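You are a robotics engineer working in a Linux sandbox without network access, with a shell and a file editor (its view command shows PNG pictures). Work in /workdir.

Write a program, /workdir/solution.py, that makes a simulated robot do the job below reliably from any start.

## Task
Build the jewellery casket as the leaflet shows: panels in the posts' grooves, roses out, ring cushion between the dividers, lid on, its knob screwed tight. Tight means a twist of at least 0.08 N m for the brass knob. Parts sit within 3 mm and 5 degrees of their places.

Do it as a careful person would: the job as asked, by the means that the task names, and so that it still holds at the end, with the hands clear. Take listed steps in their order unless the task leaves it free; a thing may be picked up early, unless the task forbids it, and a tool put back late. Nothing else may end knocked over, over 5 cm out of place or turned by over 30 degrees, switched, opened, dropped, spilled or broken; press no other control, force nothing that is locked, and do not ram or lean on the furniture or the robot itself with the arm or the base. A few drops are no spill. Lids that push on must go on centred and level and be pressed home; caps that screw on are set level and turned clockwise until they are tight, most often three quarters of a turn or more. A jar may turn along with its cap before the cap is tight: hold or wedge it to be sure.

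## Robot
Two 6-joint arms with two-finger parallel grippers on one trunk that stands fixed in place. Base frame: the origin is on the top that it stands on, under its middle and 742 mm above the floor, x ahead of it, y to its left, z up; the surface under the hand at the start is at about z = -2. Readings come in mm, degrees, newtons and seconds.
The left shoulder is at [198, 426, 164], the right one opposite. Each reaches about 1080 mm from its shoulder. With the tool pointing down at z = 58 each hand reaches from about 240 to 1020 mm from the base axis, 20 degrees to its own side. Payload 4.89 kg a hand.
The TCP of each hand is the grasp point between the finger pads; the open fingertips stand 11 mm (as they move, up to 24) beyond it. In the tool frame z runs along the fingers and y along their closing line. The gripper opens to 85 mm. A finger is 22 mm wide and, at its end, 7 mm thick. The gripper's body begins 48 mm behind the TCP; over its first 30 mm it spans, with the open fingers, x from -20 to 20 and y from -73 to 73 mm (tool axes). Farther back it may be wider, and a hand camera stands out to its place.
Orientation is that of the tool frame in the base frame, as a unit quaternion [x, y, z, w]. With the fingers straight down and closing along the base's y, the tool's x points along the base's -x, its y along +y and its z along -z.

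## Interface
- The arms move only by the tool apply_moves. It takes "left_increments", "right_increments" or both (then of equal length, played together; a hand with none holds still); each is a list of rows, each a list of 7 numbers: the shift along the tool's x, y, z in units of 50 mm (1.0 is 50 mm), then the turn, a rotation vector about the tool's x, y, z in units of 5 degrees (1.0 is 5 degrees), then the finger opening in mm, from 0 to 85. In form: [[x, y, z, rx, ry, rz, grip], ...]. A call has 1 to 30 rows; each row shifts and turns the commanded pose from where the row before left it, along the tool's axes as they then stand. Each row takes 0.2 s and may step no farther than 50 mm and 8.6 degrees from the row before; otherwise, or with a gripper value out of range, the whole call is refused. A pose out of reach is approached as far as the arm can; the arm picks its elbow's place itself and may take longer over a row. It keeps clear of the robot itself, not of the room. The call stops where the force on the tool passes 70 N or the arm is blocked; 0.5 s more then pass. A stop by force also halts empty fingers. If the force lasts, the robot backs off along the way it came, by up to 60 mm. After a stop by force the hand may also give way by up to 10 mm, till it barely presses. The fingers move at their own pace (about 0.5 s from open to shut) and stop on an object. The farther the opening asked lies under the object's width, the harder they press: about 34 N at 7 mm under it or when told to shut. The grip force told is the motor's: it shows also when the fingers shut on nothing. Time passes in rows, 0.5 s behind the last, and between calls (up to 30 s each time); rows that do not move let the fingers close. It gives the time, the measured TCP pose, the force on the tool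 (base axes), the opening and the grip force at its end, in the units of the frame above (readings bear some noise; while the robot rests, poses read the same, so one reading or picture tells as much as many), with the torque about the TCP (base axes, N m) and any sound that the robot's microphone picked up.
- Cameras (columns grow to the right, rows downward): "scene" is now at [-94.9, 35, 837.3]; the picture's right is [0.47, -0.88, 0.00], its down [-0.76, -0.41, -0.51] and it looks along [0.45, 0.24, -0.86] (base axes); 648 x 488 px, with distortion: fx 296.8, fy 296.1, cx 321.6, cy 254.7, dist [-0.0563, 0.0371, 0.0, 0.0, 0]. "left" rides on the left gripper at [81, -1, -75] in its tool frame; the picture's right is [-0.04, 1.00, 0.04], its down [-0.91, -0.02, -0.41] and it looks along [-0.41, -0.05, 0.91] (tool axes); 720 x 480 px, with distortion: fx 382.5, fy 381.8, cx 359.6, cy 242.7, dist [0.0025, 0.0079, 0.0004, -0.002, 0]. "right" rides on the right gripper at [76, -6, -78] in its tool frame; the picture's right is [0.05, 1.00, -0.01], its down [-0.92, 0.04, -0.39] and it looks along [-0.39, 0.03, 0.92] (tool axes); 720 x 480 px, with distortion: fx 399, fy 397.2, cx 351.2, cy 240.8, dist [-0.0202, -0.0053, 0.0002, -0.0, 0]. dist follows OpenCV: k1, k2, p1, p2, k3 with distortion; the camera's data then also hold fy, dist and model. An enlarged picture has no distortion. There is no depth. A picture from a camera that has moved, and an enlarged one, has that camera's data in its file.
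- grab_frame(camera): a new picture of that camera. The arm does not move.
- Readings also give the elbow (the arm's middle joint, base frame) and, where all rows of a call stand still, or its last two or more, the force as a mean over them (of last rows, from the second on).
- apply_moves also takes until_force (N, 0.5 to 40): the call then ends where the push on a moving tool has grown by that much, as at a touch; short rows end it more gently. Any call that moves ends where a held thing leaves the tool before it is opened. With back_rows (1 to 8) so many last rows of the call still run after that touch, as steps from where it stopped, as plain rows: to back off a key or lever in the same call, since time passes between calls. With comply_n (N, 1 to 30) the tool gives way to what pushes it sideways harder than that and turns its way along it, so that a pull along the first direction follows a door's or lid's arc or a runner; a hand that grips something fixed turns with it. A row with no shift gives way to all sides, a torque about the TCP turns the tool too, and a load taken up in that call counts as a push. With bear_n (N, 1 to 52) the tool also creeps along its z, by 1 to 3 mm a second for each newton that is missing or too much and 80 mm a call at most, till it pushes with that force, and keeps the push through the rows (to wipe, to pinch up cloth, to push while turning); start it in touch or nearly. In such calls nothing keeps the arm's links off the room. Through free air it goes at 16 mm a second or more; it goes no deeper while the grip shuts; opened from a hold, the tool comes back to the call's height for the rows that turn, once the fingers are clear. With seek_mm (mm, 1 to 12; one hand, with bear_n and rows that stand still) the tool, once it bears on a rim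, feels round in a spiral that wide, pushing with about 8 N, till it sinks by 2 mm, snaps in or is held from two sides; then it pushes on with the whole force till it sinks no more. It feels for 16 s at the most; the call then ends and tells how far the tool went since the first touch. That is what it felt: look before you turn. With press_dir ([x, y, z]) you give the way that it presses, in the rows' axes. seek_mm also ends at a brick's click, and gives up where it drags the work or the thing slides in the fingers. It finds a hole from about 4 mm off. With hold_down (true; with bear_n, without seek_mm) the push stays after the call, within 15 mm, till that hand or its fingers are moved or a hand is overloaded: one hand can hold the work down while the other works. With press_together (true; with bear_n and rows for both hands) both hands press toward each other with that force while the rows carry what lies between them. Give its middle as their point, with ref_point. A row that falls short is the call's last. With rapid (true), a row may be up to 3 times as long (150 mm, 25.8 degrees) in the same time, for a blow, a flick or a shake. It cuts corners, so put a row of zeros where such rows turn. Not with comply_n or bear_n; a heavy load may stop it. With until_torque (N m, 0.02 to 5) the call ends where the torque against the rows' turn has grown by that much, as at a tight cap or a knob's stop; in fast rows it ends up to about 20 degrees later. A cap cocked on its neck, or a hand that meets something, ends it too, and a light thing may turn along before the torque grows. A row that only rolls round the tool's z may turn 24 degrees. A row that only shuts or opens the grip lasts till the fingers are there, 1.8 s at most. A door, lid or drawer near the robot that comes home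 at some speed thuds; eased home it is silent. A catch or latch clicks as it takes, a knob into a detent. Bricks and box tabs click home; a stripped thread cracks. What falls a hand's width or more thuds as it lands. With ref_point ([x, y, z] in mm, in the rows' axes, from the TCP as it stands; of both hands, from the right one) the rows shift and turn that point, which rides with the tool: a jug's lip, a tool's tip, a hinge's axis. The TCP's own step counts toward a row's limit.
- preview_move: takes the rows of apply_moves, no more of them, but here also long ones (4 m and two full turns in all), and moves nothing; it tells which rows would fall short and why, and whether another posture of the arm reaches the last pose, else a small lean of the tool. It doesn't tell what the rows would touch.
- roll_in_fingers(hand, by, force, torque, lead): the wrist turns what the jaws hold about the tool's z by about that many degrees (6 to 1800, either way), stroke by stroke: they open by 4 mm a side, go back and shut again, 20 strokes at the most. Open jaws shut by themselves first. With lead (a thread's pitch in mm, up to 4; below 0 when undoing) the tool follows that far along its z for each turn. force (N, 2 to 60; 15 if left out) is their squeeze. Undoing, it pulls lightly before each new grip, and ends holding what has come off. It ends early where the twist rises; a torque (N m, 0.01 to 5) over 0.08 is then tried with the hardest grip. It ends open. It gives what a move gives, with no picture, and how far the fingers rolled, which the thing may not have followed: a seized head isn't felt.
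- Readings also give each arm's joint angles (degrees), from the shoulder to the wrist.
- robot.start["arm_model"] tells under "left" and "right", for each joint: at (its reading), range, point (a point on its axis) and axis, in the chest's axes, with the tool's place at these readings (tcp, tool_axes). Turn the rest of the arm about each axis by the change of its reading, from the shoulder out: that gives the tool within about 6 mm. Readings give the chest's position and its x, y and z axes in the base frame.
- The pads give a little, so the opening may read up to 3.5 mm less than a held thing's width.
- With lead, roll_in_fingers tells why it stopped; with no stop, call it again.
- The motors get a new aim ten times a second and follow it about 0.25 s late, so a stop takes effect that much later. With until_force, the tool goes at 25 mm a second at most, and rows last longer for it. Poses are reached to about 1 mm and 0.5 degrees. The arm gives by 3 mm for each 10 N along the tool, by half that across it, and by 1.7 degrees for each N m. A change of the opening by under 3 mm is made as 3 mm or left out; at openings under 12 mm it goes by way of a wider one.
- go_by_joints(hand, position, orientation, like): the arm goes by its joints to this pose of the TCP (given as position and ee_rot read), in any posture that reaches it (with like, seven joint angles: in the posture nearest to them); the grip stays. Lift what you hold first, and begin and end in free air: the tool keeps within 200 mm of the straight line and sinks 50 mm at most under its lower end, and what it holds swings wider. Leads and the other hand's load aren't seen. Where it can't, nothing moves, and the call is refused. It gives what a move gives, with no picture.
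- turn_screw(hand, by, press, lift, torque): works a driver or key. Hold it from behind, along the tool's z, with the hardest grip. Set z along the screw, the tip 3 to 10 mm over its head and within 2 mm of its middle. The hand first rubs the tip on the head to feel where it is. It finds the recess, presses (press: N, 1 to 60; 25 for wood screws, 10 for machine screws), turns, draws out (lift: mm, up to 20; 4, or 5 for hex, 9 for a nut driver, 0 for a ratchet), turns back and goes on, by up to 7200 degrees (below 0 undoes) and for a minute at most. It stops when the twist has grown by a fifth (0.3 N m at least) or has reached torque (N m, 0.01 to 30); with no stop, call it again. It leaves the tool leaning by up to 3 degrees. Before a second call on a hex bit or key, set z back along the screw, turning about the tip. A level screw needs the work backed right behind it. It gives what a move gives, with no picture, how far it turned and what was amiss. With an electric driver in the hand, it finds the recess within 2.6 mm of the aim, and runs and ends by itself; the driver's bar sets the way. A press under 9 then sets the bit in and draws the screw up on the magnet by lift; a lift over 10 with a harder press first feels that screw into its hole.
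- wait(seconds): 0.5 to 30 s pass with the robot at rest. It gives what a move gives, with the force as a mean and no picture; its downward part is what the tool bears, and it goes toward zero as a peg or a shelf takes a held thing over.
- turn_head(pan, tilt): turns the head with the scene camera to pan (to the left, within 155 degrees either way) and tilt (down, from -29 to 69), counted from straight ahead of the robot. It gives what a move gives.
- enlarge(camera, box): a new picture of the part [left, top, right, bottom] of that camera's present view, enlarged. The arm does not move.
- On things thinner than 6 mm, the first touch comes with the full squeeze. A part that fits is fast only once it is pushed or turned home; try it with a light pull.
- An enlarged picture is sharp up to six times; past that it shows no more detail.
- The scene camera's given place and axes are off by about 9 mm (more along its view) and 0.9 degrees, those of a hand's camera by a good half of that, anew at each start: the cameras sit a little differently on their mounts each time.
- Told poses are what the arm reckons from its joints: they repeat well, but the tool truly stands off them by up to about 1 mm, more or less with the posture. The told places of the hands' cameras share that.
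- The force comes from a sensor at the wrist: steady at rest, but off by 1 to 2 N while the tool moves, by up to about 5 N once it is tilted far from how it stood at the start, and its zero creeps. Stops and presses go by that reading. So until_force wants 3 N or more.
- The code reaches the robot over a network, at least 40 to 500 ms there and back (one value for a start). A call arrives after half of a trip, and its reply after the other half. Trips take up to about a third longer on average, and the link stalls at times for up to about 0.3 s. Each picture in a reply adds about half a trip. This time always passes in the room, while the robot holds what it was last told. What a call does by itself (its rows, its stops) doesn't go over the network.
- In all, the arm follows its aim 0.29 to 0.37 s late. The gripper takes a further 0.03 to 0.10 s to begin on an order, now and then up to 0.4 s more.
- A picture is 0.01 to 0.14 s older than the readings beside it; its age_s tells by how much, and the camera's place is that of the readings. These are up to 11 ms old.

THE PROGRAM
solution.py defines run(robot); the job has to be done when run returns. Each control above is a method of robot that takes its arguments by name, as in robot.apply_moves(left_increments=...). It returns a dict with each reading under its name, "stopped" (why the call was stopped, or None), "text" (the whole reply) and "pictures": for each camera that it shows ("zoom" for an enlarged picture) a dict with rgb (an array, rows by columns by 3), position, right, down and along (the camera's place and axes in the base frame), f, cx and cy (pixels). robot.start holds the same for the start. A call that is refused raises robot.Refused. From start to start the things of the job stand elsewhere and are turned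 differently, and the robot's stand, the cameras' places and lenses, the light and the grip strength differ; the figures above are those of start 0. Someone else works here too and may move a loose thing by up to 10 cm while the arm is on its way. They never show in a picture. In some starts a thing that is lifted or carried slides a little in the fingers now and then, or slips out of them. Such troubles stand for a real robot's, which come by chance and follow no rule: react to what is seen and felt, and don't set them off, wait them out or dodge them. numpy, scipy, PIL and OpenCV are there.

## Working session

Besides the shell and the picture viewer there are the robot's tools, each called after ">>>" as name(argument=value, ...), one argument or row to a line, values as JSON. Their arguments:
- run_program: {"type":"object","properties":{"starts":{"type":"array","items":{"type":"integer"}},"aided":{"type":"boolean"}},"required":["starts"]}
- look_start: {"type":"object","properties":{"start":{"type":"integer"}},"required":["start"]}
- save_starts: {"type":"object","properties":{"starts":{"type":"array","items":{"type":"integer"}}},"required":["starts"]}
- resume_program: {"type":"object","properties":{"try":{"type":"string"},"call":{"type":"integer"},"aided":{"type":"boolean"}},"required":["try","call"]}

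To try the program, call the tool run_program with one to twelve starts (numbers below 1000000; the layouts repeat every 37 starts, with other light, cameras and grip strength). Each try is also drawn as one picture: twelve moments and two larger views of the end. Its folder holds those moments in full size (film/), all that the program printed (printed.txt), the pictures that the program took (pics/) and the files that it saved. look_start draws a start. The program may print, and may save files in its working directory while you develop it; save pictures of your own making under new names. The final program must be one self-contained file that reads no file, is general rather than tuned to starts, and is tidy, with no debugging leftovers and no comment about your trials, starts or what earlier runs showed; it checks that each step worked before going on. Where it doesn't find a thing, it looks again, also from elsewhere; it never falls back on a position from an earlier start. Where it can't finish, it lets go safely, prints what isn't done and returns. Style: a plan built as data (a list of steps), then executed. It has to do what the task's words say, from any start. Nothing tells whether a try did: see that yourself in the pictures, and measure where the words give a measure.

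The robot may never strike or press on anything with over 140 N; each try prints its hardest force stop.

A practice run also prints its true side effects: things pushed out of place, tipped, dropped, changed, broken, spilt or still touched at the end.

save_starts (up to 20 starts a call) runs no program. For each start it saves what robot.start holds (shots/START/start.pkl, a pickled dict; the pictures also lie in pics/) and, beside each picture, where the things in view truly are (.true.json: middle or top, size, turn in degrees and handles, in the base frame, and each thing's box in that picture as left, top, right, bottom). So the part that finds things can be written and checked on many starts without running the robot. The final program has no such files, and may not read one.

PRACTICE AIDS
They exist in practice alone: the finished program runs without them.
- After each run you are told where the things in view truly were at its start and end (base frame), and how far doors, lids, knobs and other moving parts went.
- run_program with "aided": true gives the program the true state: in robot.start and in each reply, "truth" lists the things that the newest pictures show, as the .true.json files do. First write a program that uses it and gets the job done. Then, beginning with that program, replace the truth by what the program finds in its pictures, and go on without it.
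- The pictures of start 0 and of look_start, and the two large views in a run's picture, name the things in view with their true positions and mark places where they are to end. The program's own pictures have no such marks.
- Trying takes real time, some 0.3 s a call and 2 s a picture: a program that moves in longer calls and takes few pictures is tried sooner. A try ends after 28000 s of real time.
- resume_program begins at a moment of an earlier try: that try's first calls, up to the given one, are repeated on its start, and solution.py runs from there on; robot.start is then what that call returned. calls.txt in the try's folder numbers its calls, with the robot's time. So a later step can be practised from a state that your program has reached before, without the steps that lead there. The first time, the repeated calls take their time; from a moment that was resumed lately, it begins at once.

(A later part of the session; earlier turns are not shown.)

View /workdir/runs/059_start299/film.png

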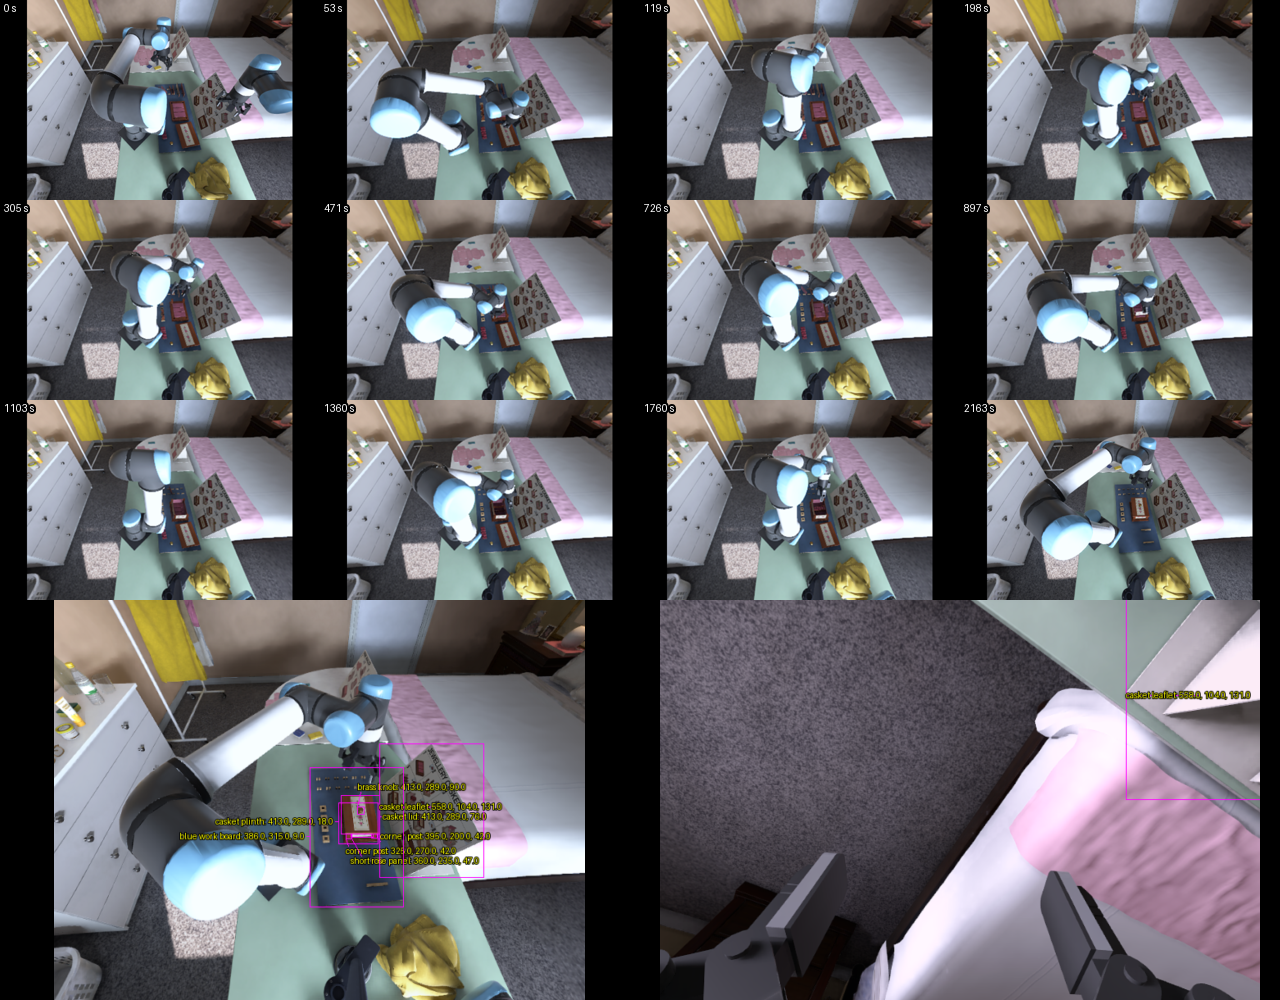

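```bash
cd /workdir && sed -n 2180,2427p solution.py
```

```text
                mouth.learn(foot, x, y, entered)
                if not entered:
                    break
            if entered or part.kind == "knob" and self.has_caught():
                return felt
            arm.feel(raised(tipped, joint.lead / 2 + 2.5) @ inverse(self.hold), 10.0, 2.5)
        raise Trouble(f"the {part.kind} does not find its seat")

    def sink(self, pose, step):
        """Lowers the held part to this pose, past slight catches."""
        for force in (3.0, 3.5, 4.5, 6.0):
            if not self.arm.feel(pose @ inverse(self.hold), force, step):
                return
        raise Trouble(f"the {self.held.kind} jams on its way down")

    def insert(self, move):
        arm, part = self.arm, move.part
        joint = JOINTS[part.kind]
        entry = joint.entry * self.bench.scale
        self.travel(raised(move.goal @ inverse(self.hold), joint.above))
        if part.kind in ("cushion", "lid"):
            self.check_hold((1, 1, 3, 0.4, 0.4, 0.5), (4.0, 2.0, 1.0, 0.5, 0.3))
        if joint.above > entry + 30:
            self.aim_part(raised(move.goal, joint.above))
            self.sink(raised(move.goal, entry + 15), 1.5)
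        if part.kind not in ("cushion", "lid"):
            self.gauge(raised(move.goal, entry) @ shift(y=-4.5))
            slack = (1.5, 0.3, 0.05, 0.03, 0.05, 0.03) if part.kind in BOARDS else (1, 1, 0.1, 0.4, 0.4, 0.5)
            self.check_hold(slack, (1.5, 0.8, 0.4, 0.3))
        goal = part.pose = self.enter(move.goal)
        if part.kind == "knob":
            return
        if part.kind == "cushion":    # the fingers must open clear of the dividers
            tips = carry(goal @ inverse(self.hold), hand_points(round(arm.opening)))[:, 2].min()
            rim = max(divider.top[2] for divider in self.bench.placed("divider"))
            return self.sink(raised(goal, rim + 3 - tips), 1.2)
        if part.kind in PANELS:
            self.sink(raised(goal, entry - 14), 1.0)
        if entry > 10:
            self.sink(raised(goal, 4), 2.0)
        for force in (5.0, 7.0, 9.0):
            arm.feel(raised(goal, -4) @ inverse(self.hold), force, 0.8)
            left = (arm.pose @ self.hold - goal)[2, 3]
            if left < 2.0:
                return
        if left > min(entry / 2, SLIDE):
            raise Trouble(f"the {part.kind} does not go home")

    def press_home(self, part, force):
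        """Presses on the middle of the part with the shut fingers."""
        arm = self.arm
        arm.grip(0)
        tool = frame(part.top + Z * tip_reach(0), -Z, arm.pose[:3, 0])
        home = self.bench.place_in(self.bench.seat_under(part), part.pose)
        self.travel(raised(tool, 35))
        arm.glide(raised(tool, 16), 10.0)
        arm.feel(raised(tool, (home - part.pose)[2, 3] - 3), force, 1.0)
        part.pose = raised(part.pose, (arm.pose - tool)[2, 3])
        arm.rise(45, 8.0)

    def look_over(self, part):
        """Measures the part from both sides where it has been left; gives the close-ups."""
        self.arm.asked = WIDE_OPEN
        yaw = heading(self.arm.pose[:3, 0])
        if part.kind in BOARDS + ("cushion",):
            yaw += wrapped(2 * (heading(part.pose[:3, np.argmax(part.size[:2])]) - yaw)) / 2
        views, close_ups = [], []
        for roll in (20, -20):
            views.append(self.look_at(part.middle, yaw, 210, 5, roll))
            close_ups.append(self.close_up(views[-1], part))
        lean = 0.2 if part.kind in PANELS else 2    # a panel whose top is in both grooves cannot lean
        part.pose = self.measure(part, close_ups, (3, 3, 1, lean, 1, 4), least=0.3)
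        self.bench.set_facing(part, close_ups)
        if part.kind not in ("lid", "knob"):
            self.bench.track(views, [self.bench.plinth.pose], (2.0, 1.0, 0.5))
        return close_ups

    def install(self, kind):
        """Fills all the seats of this kind."""
        arm, bench = self.arm, self.bench
        while bench.free_seats(kind):
            parts = [part for part in bench.loose if part.kind == kind and not part.fallen]
            if not parts:
                raise Trouble(f"no {kind} stands ready")
            if part := next(filter(bench.seat_under, parts), None):
                self.travel(raised(arm.neutral(part.top, -Z), 70))
                self.look_over(part)
                if not bench.book(part) and bench.seat_under(part):
                    self.press_home(part, 8.0)
                    self.look_over(part)
                if bench.book(part):
                    continue
                parts = [part]
            if not (move := bench.plan(arm, parts)):
                self.dislodge(parts[self.troubles % len(parts)])
                raise Trouble(f"there was no room to grip the {kind}")
            if not move.seat:
                self.put_aside(move)
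                continue
            self.sight_seat(move)
            self.pick(move.part, move.grasp)
            self.insert(move)
            if kind == "knob":
                move.part.pose, self.held = arm.pose @ self.hold, None
                arm.screw(STROKE, TIGHT, PITCH)
            self.let_go()
            if kind == "cushion":
                self.press_home(move.part, 4.0)
            self.look_over(move.part)
            if not bench.book(move.part):
                raise Trouble(f"the {kind} does not sit right")

    def gather_dividers(self):
        """Reaches over both dividers and closes the fingers to the width that they have when upright."""
        arm, plinth, scale = self.arm, self.bench.plinth, self.bench.scale
        width = 2 * PAD_EDGES[1] * scale + 0.5
        tips = carry(plinth.pose, ((DECK + SIZE["divider"][2]) * scale - 12) * Z)
        tool = arm.closing_along(tips + tip_reach(width) * Z, plinth.pose[:3, 0])
        arm.asked = width + 28
        self.travel(raised(tool, 40))
        arm.settle(raised(tool, 30), lambda pose: length((pose - tool)[:2, 3]) / 0.6)
        if not arm.feel(tool, 3.0, 2.0):
            arm.grip(width)
            arm.grip(width + 10)
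        arm.rise(45, 8.0)

    def check_dividers(self):
        """Sees that the dividers still stand upright beside the cushion, unless the lid covers them."""
        bench, (cushion,) = self.bench, self.bench.placed("cushion")
        if any(part.kind == "lid" and length((part.middle - cushion.middle)[:2]) < 125 for part in bench.parts()):
            return
        for _ in range(3):
            views = self.look_over(cushion)
            if max(bench.lean_of(divider, views) for divider in bench.placed("divider")) < 4.5:
                return
            self.gather_dividers()
        raise Trouble("a divider leans")

    def reach_knob(self, way=None):
        """Lowers the open fingers round the knob, centred on the casket, to close this way; gives that pose."""
        arm, (knob,) = self.arm, self.bench.placed("knob")
        self.grasp = next(grasps_of(knob))
        spot = np.r_[self.bench.plinth.middle[:2], (knob.pose @ self.grasp.pose)[2, 3]]
        tool = arm.neutral(spot, -Z) if way is None else arm.closing_along(spot, way)
        arm.asked = self.grasp.opening
        self.travel(raised(tool, 45))
        self.reach_for(knob, tool)
        return tool

    def prove_knob(self):
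        """Proves the knob's torque by a slow turn, lets go and sees that it sits down on the lid."""
        arm, (lid, knob) = self.arm, self.bench.placed("lid", "knob")
        tight = arm.clasp(self.grasp.width) and arm.twist(arm.pose[:3, 3], -40, TIGHT)
        self.let_go()
        knob.pose = shift(*self.bench.plinth.middle[:2], lid.top[2]) @ turn(Z, heading(knob.pose[:3, 0]))
        self.look_over(knob)
        if not tight or knob.pose[2, 3] > lid.top[2] + 2:
            raise Trouble("the knob does not come tight")

    def tighten(self):
        """Screws the knob down, a few strokes at a time."""
        arm, (lid, knob) = self.arm, self.bench.placed("lid", "knob")
        gap, tool = knob.pose[2, 3] - lid.top[2], self.reach_knob()
        for spell in range(1, SPELLS):
            if arm.screw(STROKE, TIGHT, PITCH):
                break
            arm.glide(raised(tool, -min(spell * PITCH * STROKE / 360, gap)))
        self.prove_knob()

    def centre_lid(self):
        """Nudges the lid by its knob to the middle of its play, if the turning has left it aside."""
        (knob,) = self.bench.placed("knob")
        for limit in (1.4, 1.6, 1.9, 2.2, 2.5):
            aside = (knob.middle - self.bench.plinth.middle) * (1, 1, 0)
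            if length(aside) < limit:
                return
            self.reach_knob(aside)
            self.prove_knob()
        raise Trouble("the lid sits off its middle")

    def free_hand(self):
        """Puts down what the hand still holds, and lifts the hand clear."""
        arm, bench, part = self.arm, self.bench, self.held
        if part and arm.clasp(self.grasp.width):
            try:
                caught = arm.feel(raised(arm.pose, JOINTS[part.kind].above), 6.0, 2.5)
                part.pose = arm.pose @ self.hold
                if not caught:
                    move = best_of(arm, bench.moves_aside(arm, part, [self.grasp]))
                    self.set_down(move.goal if move else self.origin)
            except Trouble:
                arm.feel(raised(arm.pose, bench.board[2, 3] - arm.pose[2, 3]), 3.0, 2.0)
        if self.grasp:
            self.let_go()

    def withdraw(self):
        self.travel(self.arm.neutral(self.bench.middle[:3, 3] + 300 * Z, -Z))

    def has_filled(self, kind=None):
        return bool(kind and self.bench and not self.bench.free_seats(kind))

    def give_up(self):
        for action in (self.free_hand, self.withdraw) if self.bench else ():
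            try:
                action()
            except (Trouble, ValueError, self.robot.Refused) as trouble:
                print(f"letting go: {trouble}")


PLAN = [
    ("free the hand", Builder.free_hand),
    ("park the right arm", Builder.park_right_arm),
    ("find the work board", Builder.find_bench),
    ("find the parts", Builder.survey),
    ("stand up what lies", Builder.stand_up),
    ("stand the posts in the plinth", Builder.install, "post"),
    ("slide the long panels into the grooves, roses out", Builder.install, "long panel"),
    ("slide the short panels into the grooves, roses out", Builder.install, "short panel"),
    ("stand the dividers in the lining", Builder.install, "divider"),
    ("lay the ring cushion between the dividers", Builder.install, "cushion"),
    ("see that the dividers stand upright", Builder.check_dividers),
    ("put the lid on", Builder.install, "lid"),
    ("start the knob on its stud", Builder.install, "knob"),
    ("screw the knob tight", Builder.tighten),
    ("see that the lid sits in the middle", Builder.centre_lid),
    ("take the hand clear", Builder.withdraw),
]
TRIES = 8


def run(robot):
    """Goes through the plan; after a trouble it begins anew, and what is done is passed over."""
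    builder, tries, number = Builder(robot), [0] * len(PLAN), 0
    while number < len(PLAN):
        name, action, *arguments = PLAN[number]
        try:
            action(builder, *arguments)
            number += 1
        except (Trouble, ValueError, robot.Refused) as trouble:
            print(f"{name}: {trouble}")
            builder.troubles += 1
            tries[number] += 1
            if tries[number] == TRIES:
                builder.give_up()
                print("Not done:", "; ".join(step[0] for step in PLAN[number:-1] if not builder.has_filled(*step[2:])))
                return
            number = 0
    print("The casket is built.")
```

```bash
cd /workdir && cat > dev/last_views.py <<'EOF'
import glob,cv2,numpy as np
ims=[]
for n in range(293,305):
    fs=sorted(glob.glob(f'/workdir/runs/059_start{n}/pics/*_left.png'),key=lambda f:int(f.split('/')[-1].split('_')[0]))
    calls=[l.split() for l in open(f'/workdir/runs/059_start{n}/calls.txt')]
    last=[int(c[0]) for c in calls if c[-1]=='grab_frame'][-1]
    f=min(fs,key=lambda f:abs(int(f.split('/')[-1].split('_')[0])-last))
    im=cv2.imread(f);im=(255*(im/255.)**.7).astype(np.uint8)[20:460,110:610].copy()
    cv2.putText(im,f'{n} '+f.split('/')[-1][:-9],(5,25),0,.8,(0,255,255),2);ims.append(cv2.resize(im,(425,374)))
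cv2.imwrite('/workdir/view/c.png',np.vstack([np.hstack(ims[i:i+4]) for i in (0,4,8)]))
for n,lo,hi in ((293,744,900),(295,725,860)):
    calls=[l.split() for l in open(f'/workdir/runs/059_start{n}/calls.txt')]
    print(n,[(c[0],c[-1][:4]) for c in calls if lo<=int(c[0])<=hi and c[-1] in('grab_frame','enlarge')])
EOF
python dev/last_views.py; cat dev/sheet.py
```

```text
293 [('744', 'grab'), ('745', 'enla'), ('756', 'grab'), ('759', 'grab'), ('762', 'grab'), ('765', 'grab'), ('768', 'grab'), ('771', 'grab'), ('774', 'grab'), ('777', 'grab'), ('780', 'grab'), ('783', 'grab'), ('786', 'grab'), ('789', 'grab'), ('792', 'grab'), ('795', 'grab'), ('798', 'grab'), ('855', 'grab'), ('856', 'enla'), ('859', 'grab'), ('860', 'enla'), ('870', 'grab'), ('873', 'grab'), ('876', 'grab'), ('879', 'grab'), ('882', 'grab'), ('885', 'grab'), ('888', 'grab'), ('891', 'grab'), ('894', 'grab'), ('897', 'grab'), ('900', 'grab')]
295 [('725', 'grab'), ('728', 'grab'), ('731', 'grab'), ('732', 'enla'), ('735', 'grab'), ('736', 'enla'), ('743', 'grab'), ('746', 'grab'), ('749', 'grab'), ('752', 'grab'), ('755', 'grab'), ('758', 'grab'), ('761', 'grab'), ('764', 'grab'), ('767', 'grab'), ('770', 'grab'), ('773', 'grab'), ('776', 'grab'), ('779', 'grab'), ('782', 'grab'), ('785', 'grab'), ('808', 'grab'), ('809', 'enla'), ('812', 'grab'), ('813', 'enla'), ('828', 'grab'), ('831', 'grab'), ('834', 'grab'), ('837', 'grab'), ('840', 'grab'), ('843', 'grab'), ('846', 'grab'), ('849', 'grab'), ('852', 'grab'), ('855', 'grab'), ('858', 'grab')]
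"""sheet.py RUN n name ..."""
import sys,cv2,numpy as np
from common import tile
run=sys.argv[1];ims=[]
for n in sys.argv[3:]:
    im=cv2.imread(f'/workdir/runs/{run}/pics/{n}.png');im=(255*(im/255.)**.8).astype(np.uint8);cv2.putText(im,n,(5,25),0,.8,(0,255,255),2);ims.append(im)
tile(ims,int(sys.argv[2]))
```

View /workdir/view/c.png

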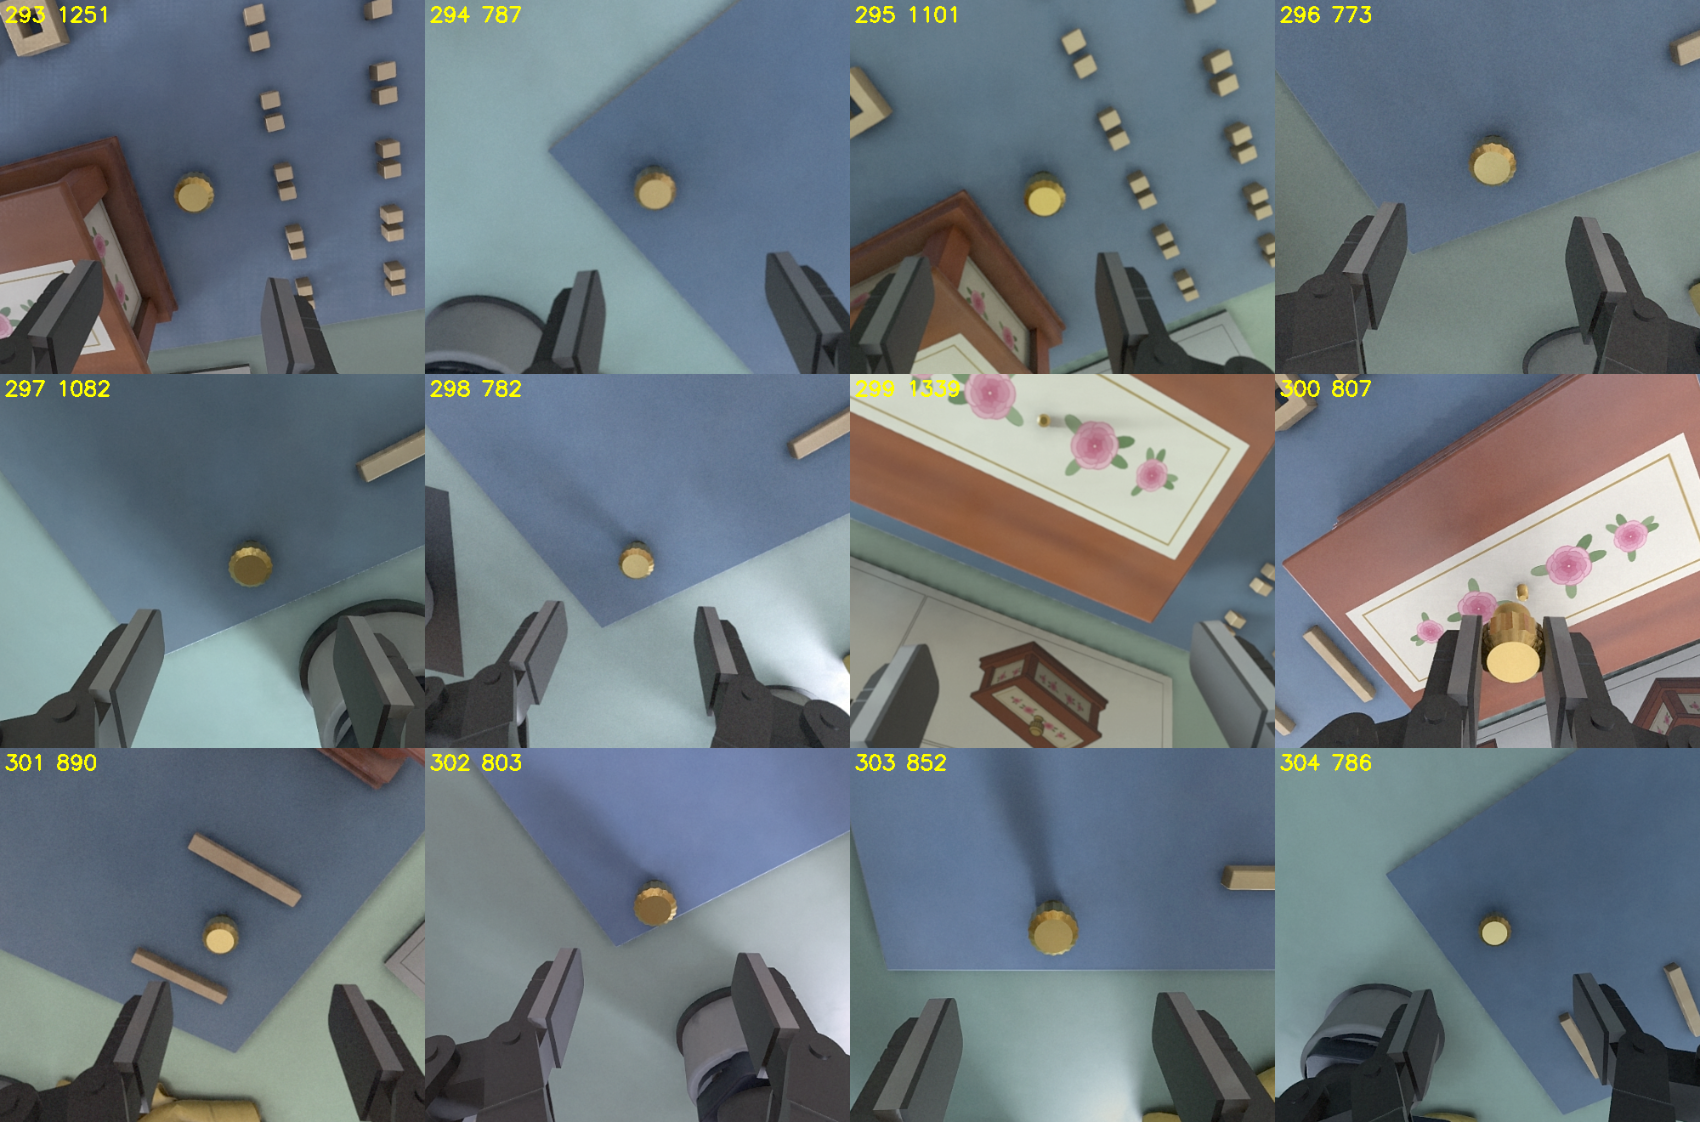

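```bash
cd /workdir && cat > dev/last_views.py <<'EOF'
import glob,cv2,numpy as np
num=lambda f:int(f.split('/')[-1].split('_')[0])
ims=[]
for n in range(293,305):
    fs=sorted(glob.glob(f'/workdir/runs/059_start{n}/pics/*_left.png'),key=num)
    zs=sorted(glob.glob(f'/workdir/runs/059_start{n}/pics/*_zoom.png'),key=num)
    f=[f for f in fs if num(f)<=num(zs[-1])][-1]
    im=cv2.imread(f);im=(255*(im/255.)**.7).astype(np.uint8)[20:460,110:610].copy()
    cv2.putText(im,f'{n} {num(f)}',(5,25),0,.8,(0,255,255),2);ims.append(cv2.resize(im,(425,374)))
cv2.imwrite('/workdir/view/c.png',np.vstack([np.hstack(ims[i:i+4]) for i in (0,4,8)]))
for n,lo in ((293,744),(295,725)):
    fs=sorted(glob.glob(f'/workdir/runs/059_start{n}/pics/*_left.png'),key=num)
    zs=[num(z) for z in glob.glob(f'/workdir/runs/059_start{n}/pics/*_zoom.png')]
    fs=[f for f in fs if num(f)>=lo and num(f)+1 in zs]
    ims=[]
    for f in fs:
        im=cv2.imread(f);im=(255*(im/255.)**.7).astype(np.uint8);im=cv2.resize(im,(300,200))
        cv2.putText(im,f'{n} {num(f)}',(5,18),0,.6,(0,255,255),2);ims.append(im)
    while len(ims)%6: ims.append(ims[0]*0)
    cv2.imwrite(f'/workdir/view/k{n}.png',np.vstack([np.hstack(ims[i:i+6]) for i in range(0,len(ims),6)]))
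EOF
python dev/last_views.py
```

```text
(no output)
```

View /workdir/view/c.png

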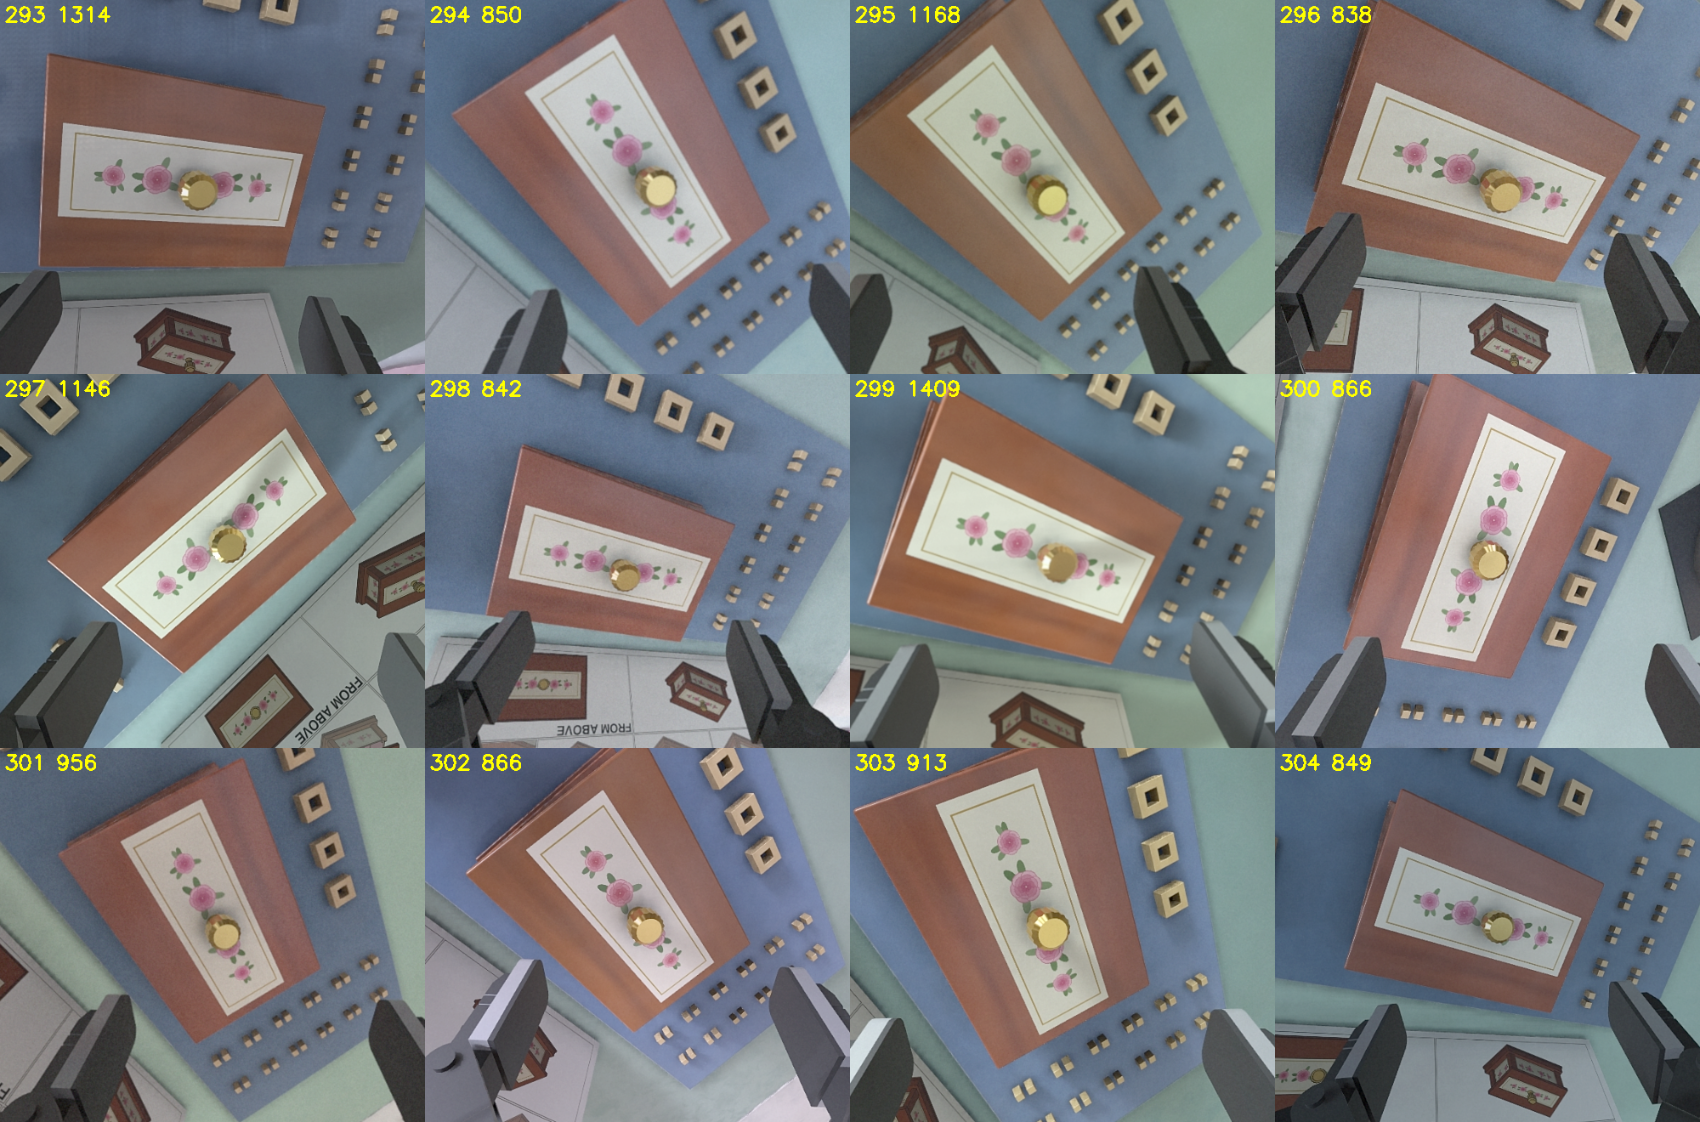

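View /workdir/view/k293.png

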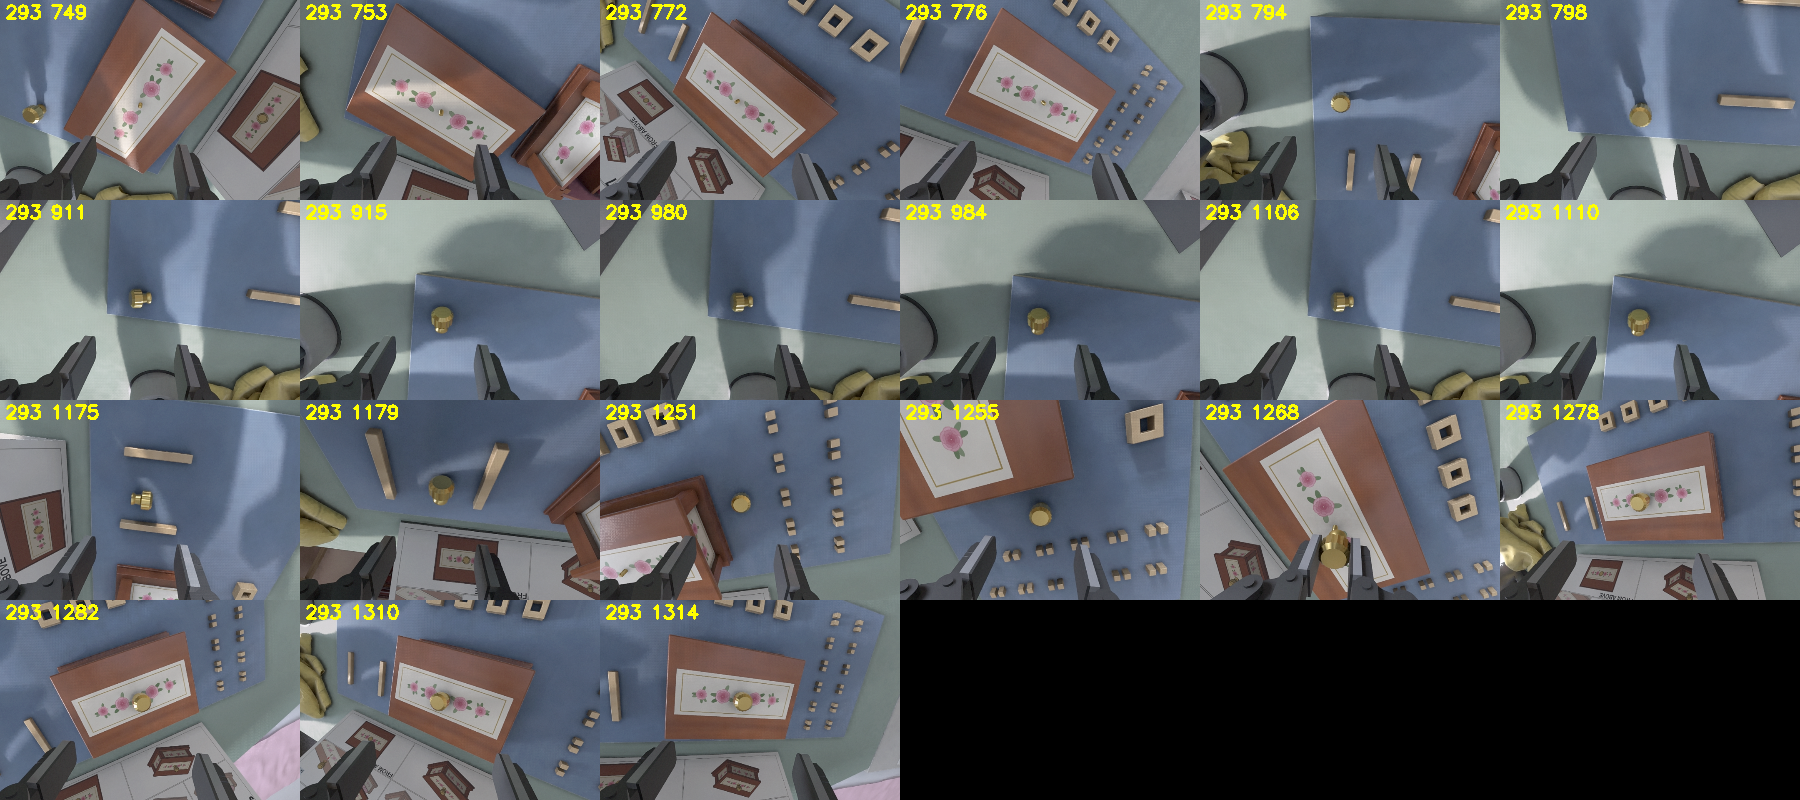

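View /workdir/view/k295.png

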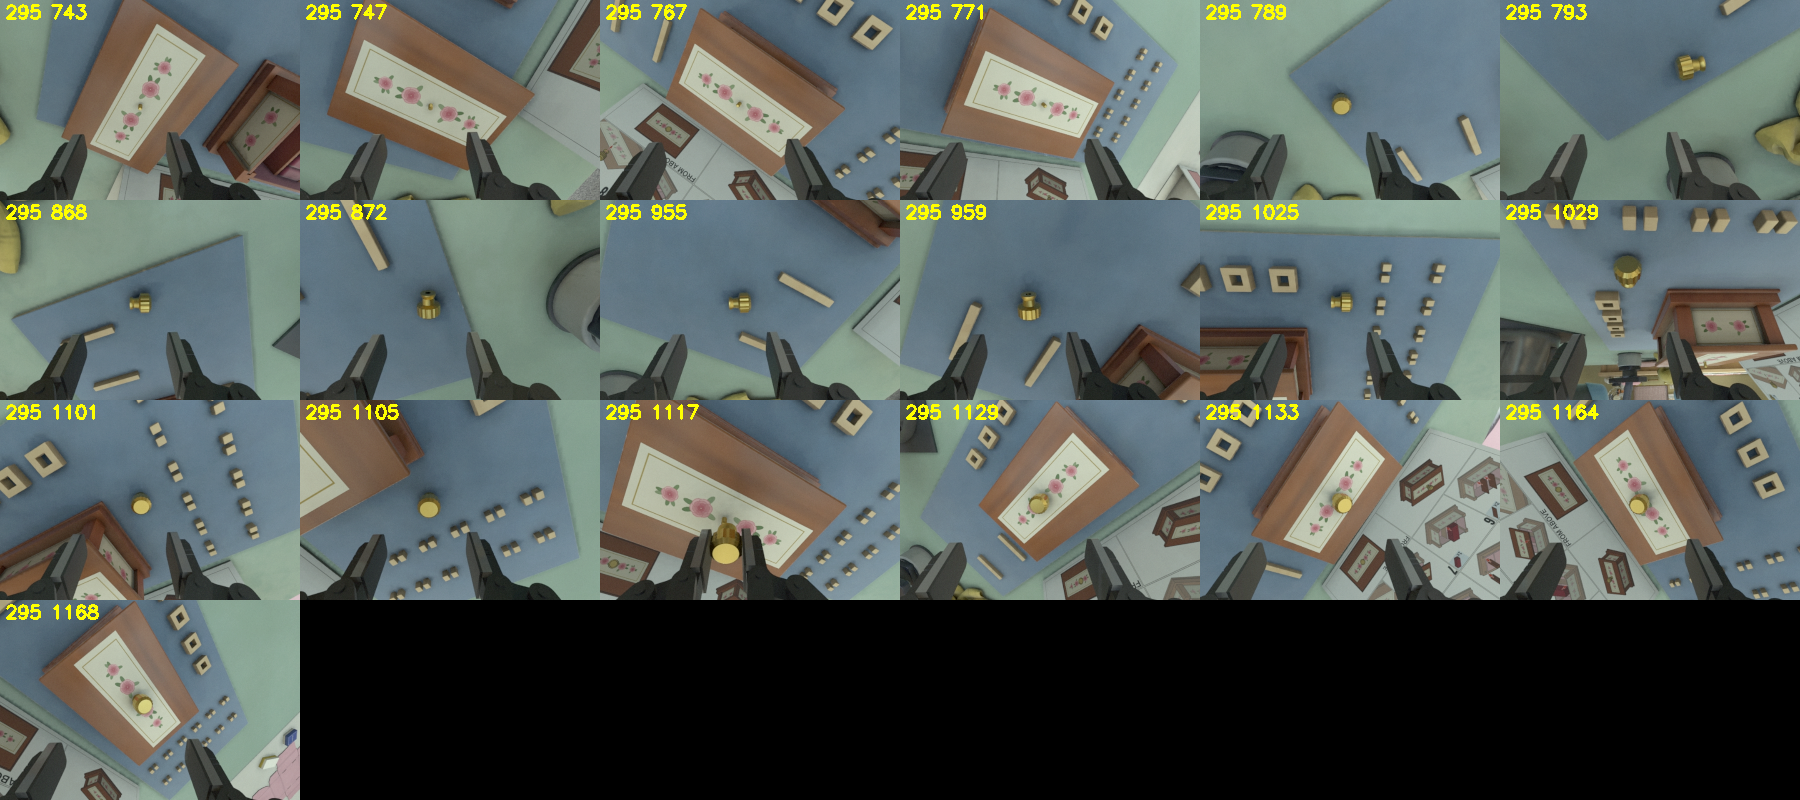

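```bash
cd /workdir && python - <<'EOF'
import glob,cv2,numpy as np
num=lambda f:int(f.split('/')[-1].split('_')[0])
n=297
fs=sorted(glob.glob(f'/workdir/runs/059_start{n}/pics/*_left.png'),key=num)
zs=[num(z) for z in glob.glob(f'/workdir/runs/059_start{n}/pics/*_zoom.png')]
fs=[f for f in fs if num(f)+1 in zs]
keep=[];last=-99
for f in fs:
    if num(f)-last>6: keep.append(f)
    last=num(f)
ims=[]
for f in keep:
    im=cv2.imread(f);im=(255*(im/255.)**.7).astype(np.uint8);im=cv2.resize(im,(255,170))
    cv2.putText(im,f'{num(f)}',(5,18),0,.6,(0,255,255),2);ims.append(im)
while len(ims)%7: ims.append(ims[0]*0)
cv2.imwrite('/workdir/view/k297.png',np.vstack([np.hstack(ims[i:i+7]) for i in range(0,len(ims),7)]))
EOF
md5sum solution.py runs/059_start297/solution.py
```

```text
f25aae65a9ebb37fe2a788be5315cf0e  solution.py
f25aae65a9ebb37fe2a788be5315cf0e  runs/059_start297/solution.py
```

View /workdir/view/k297.png

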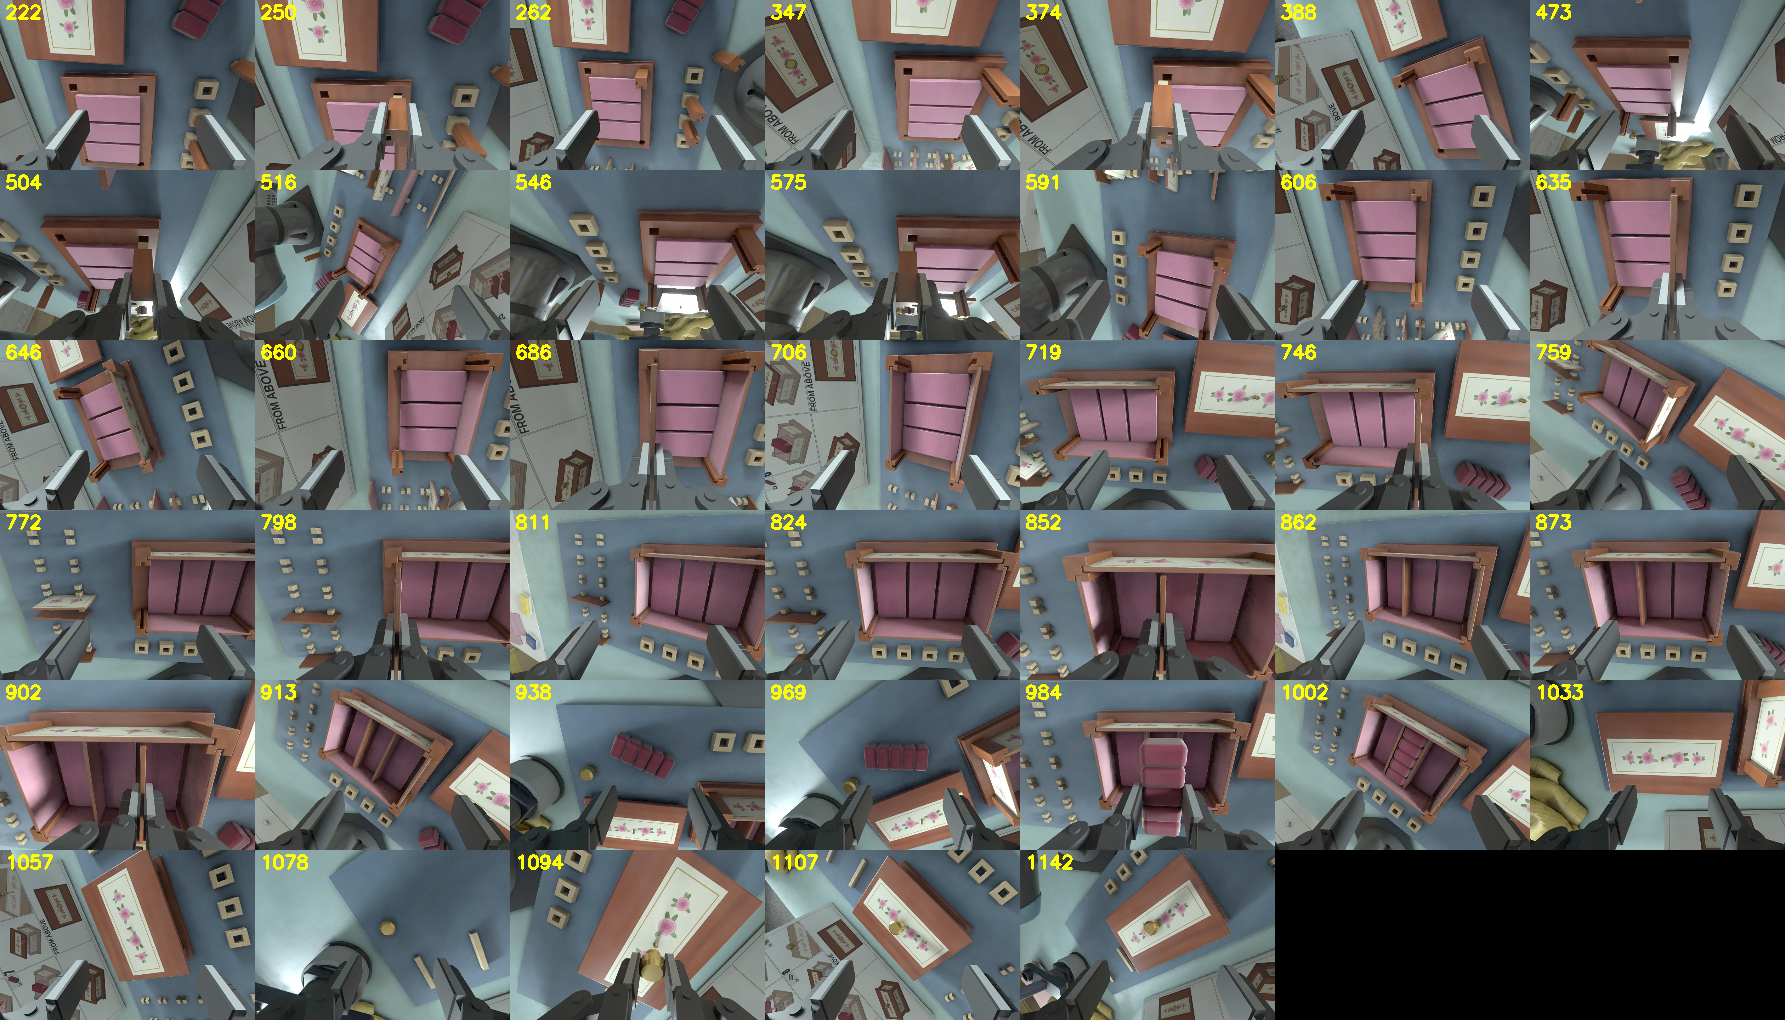

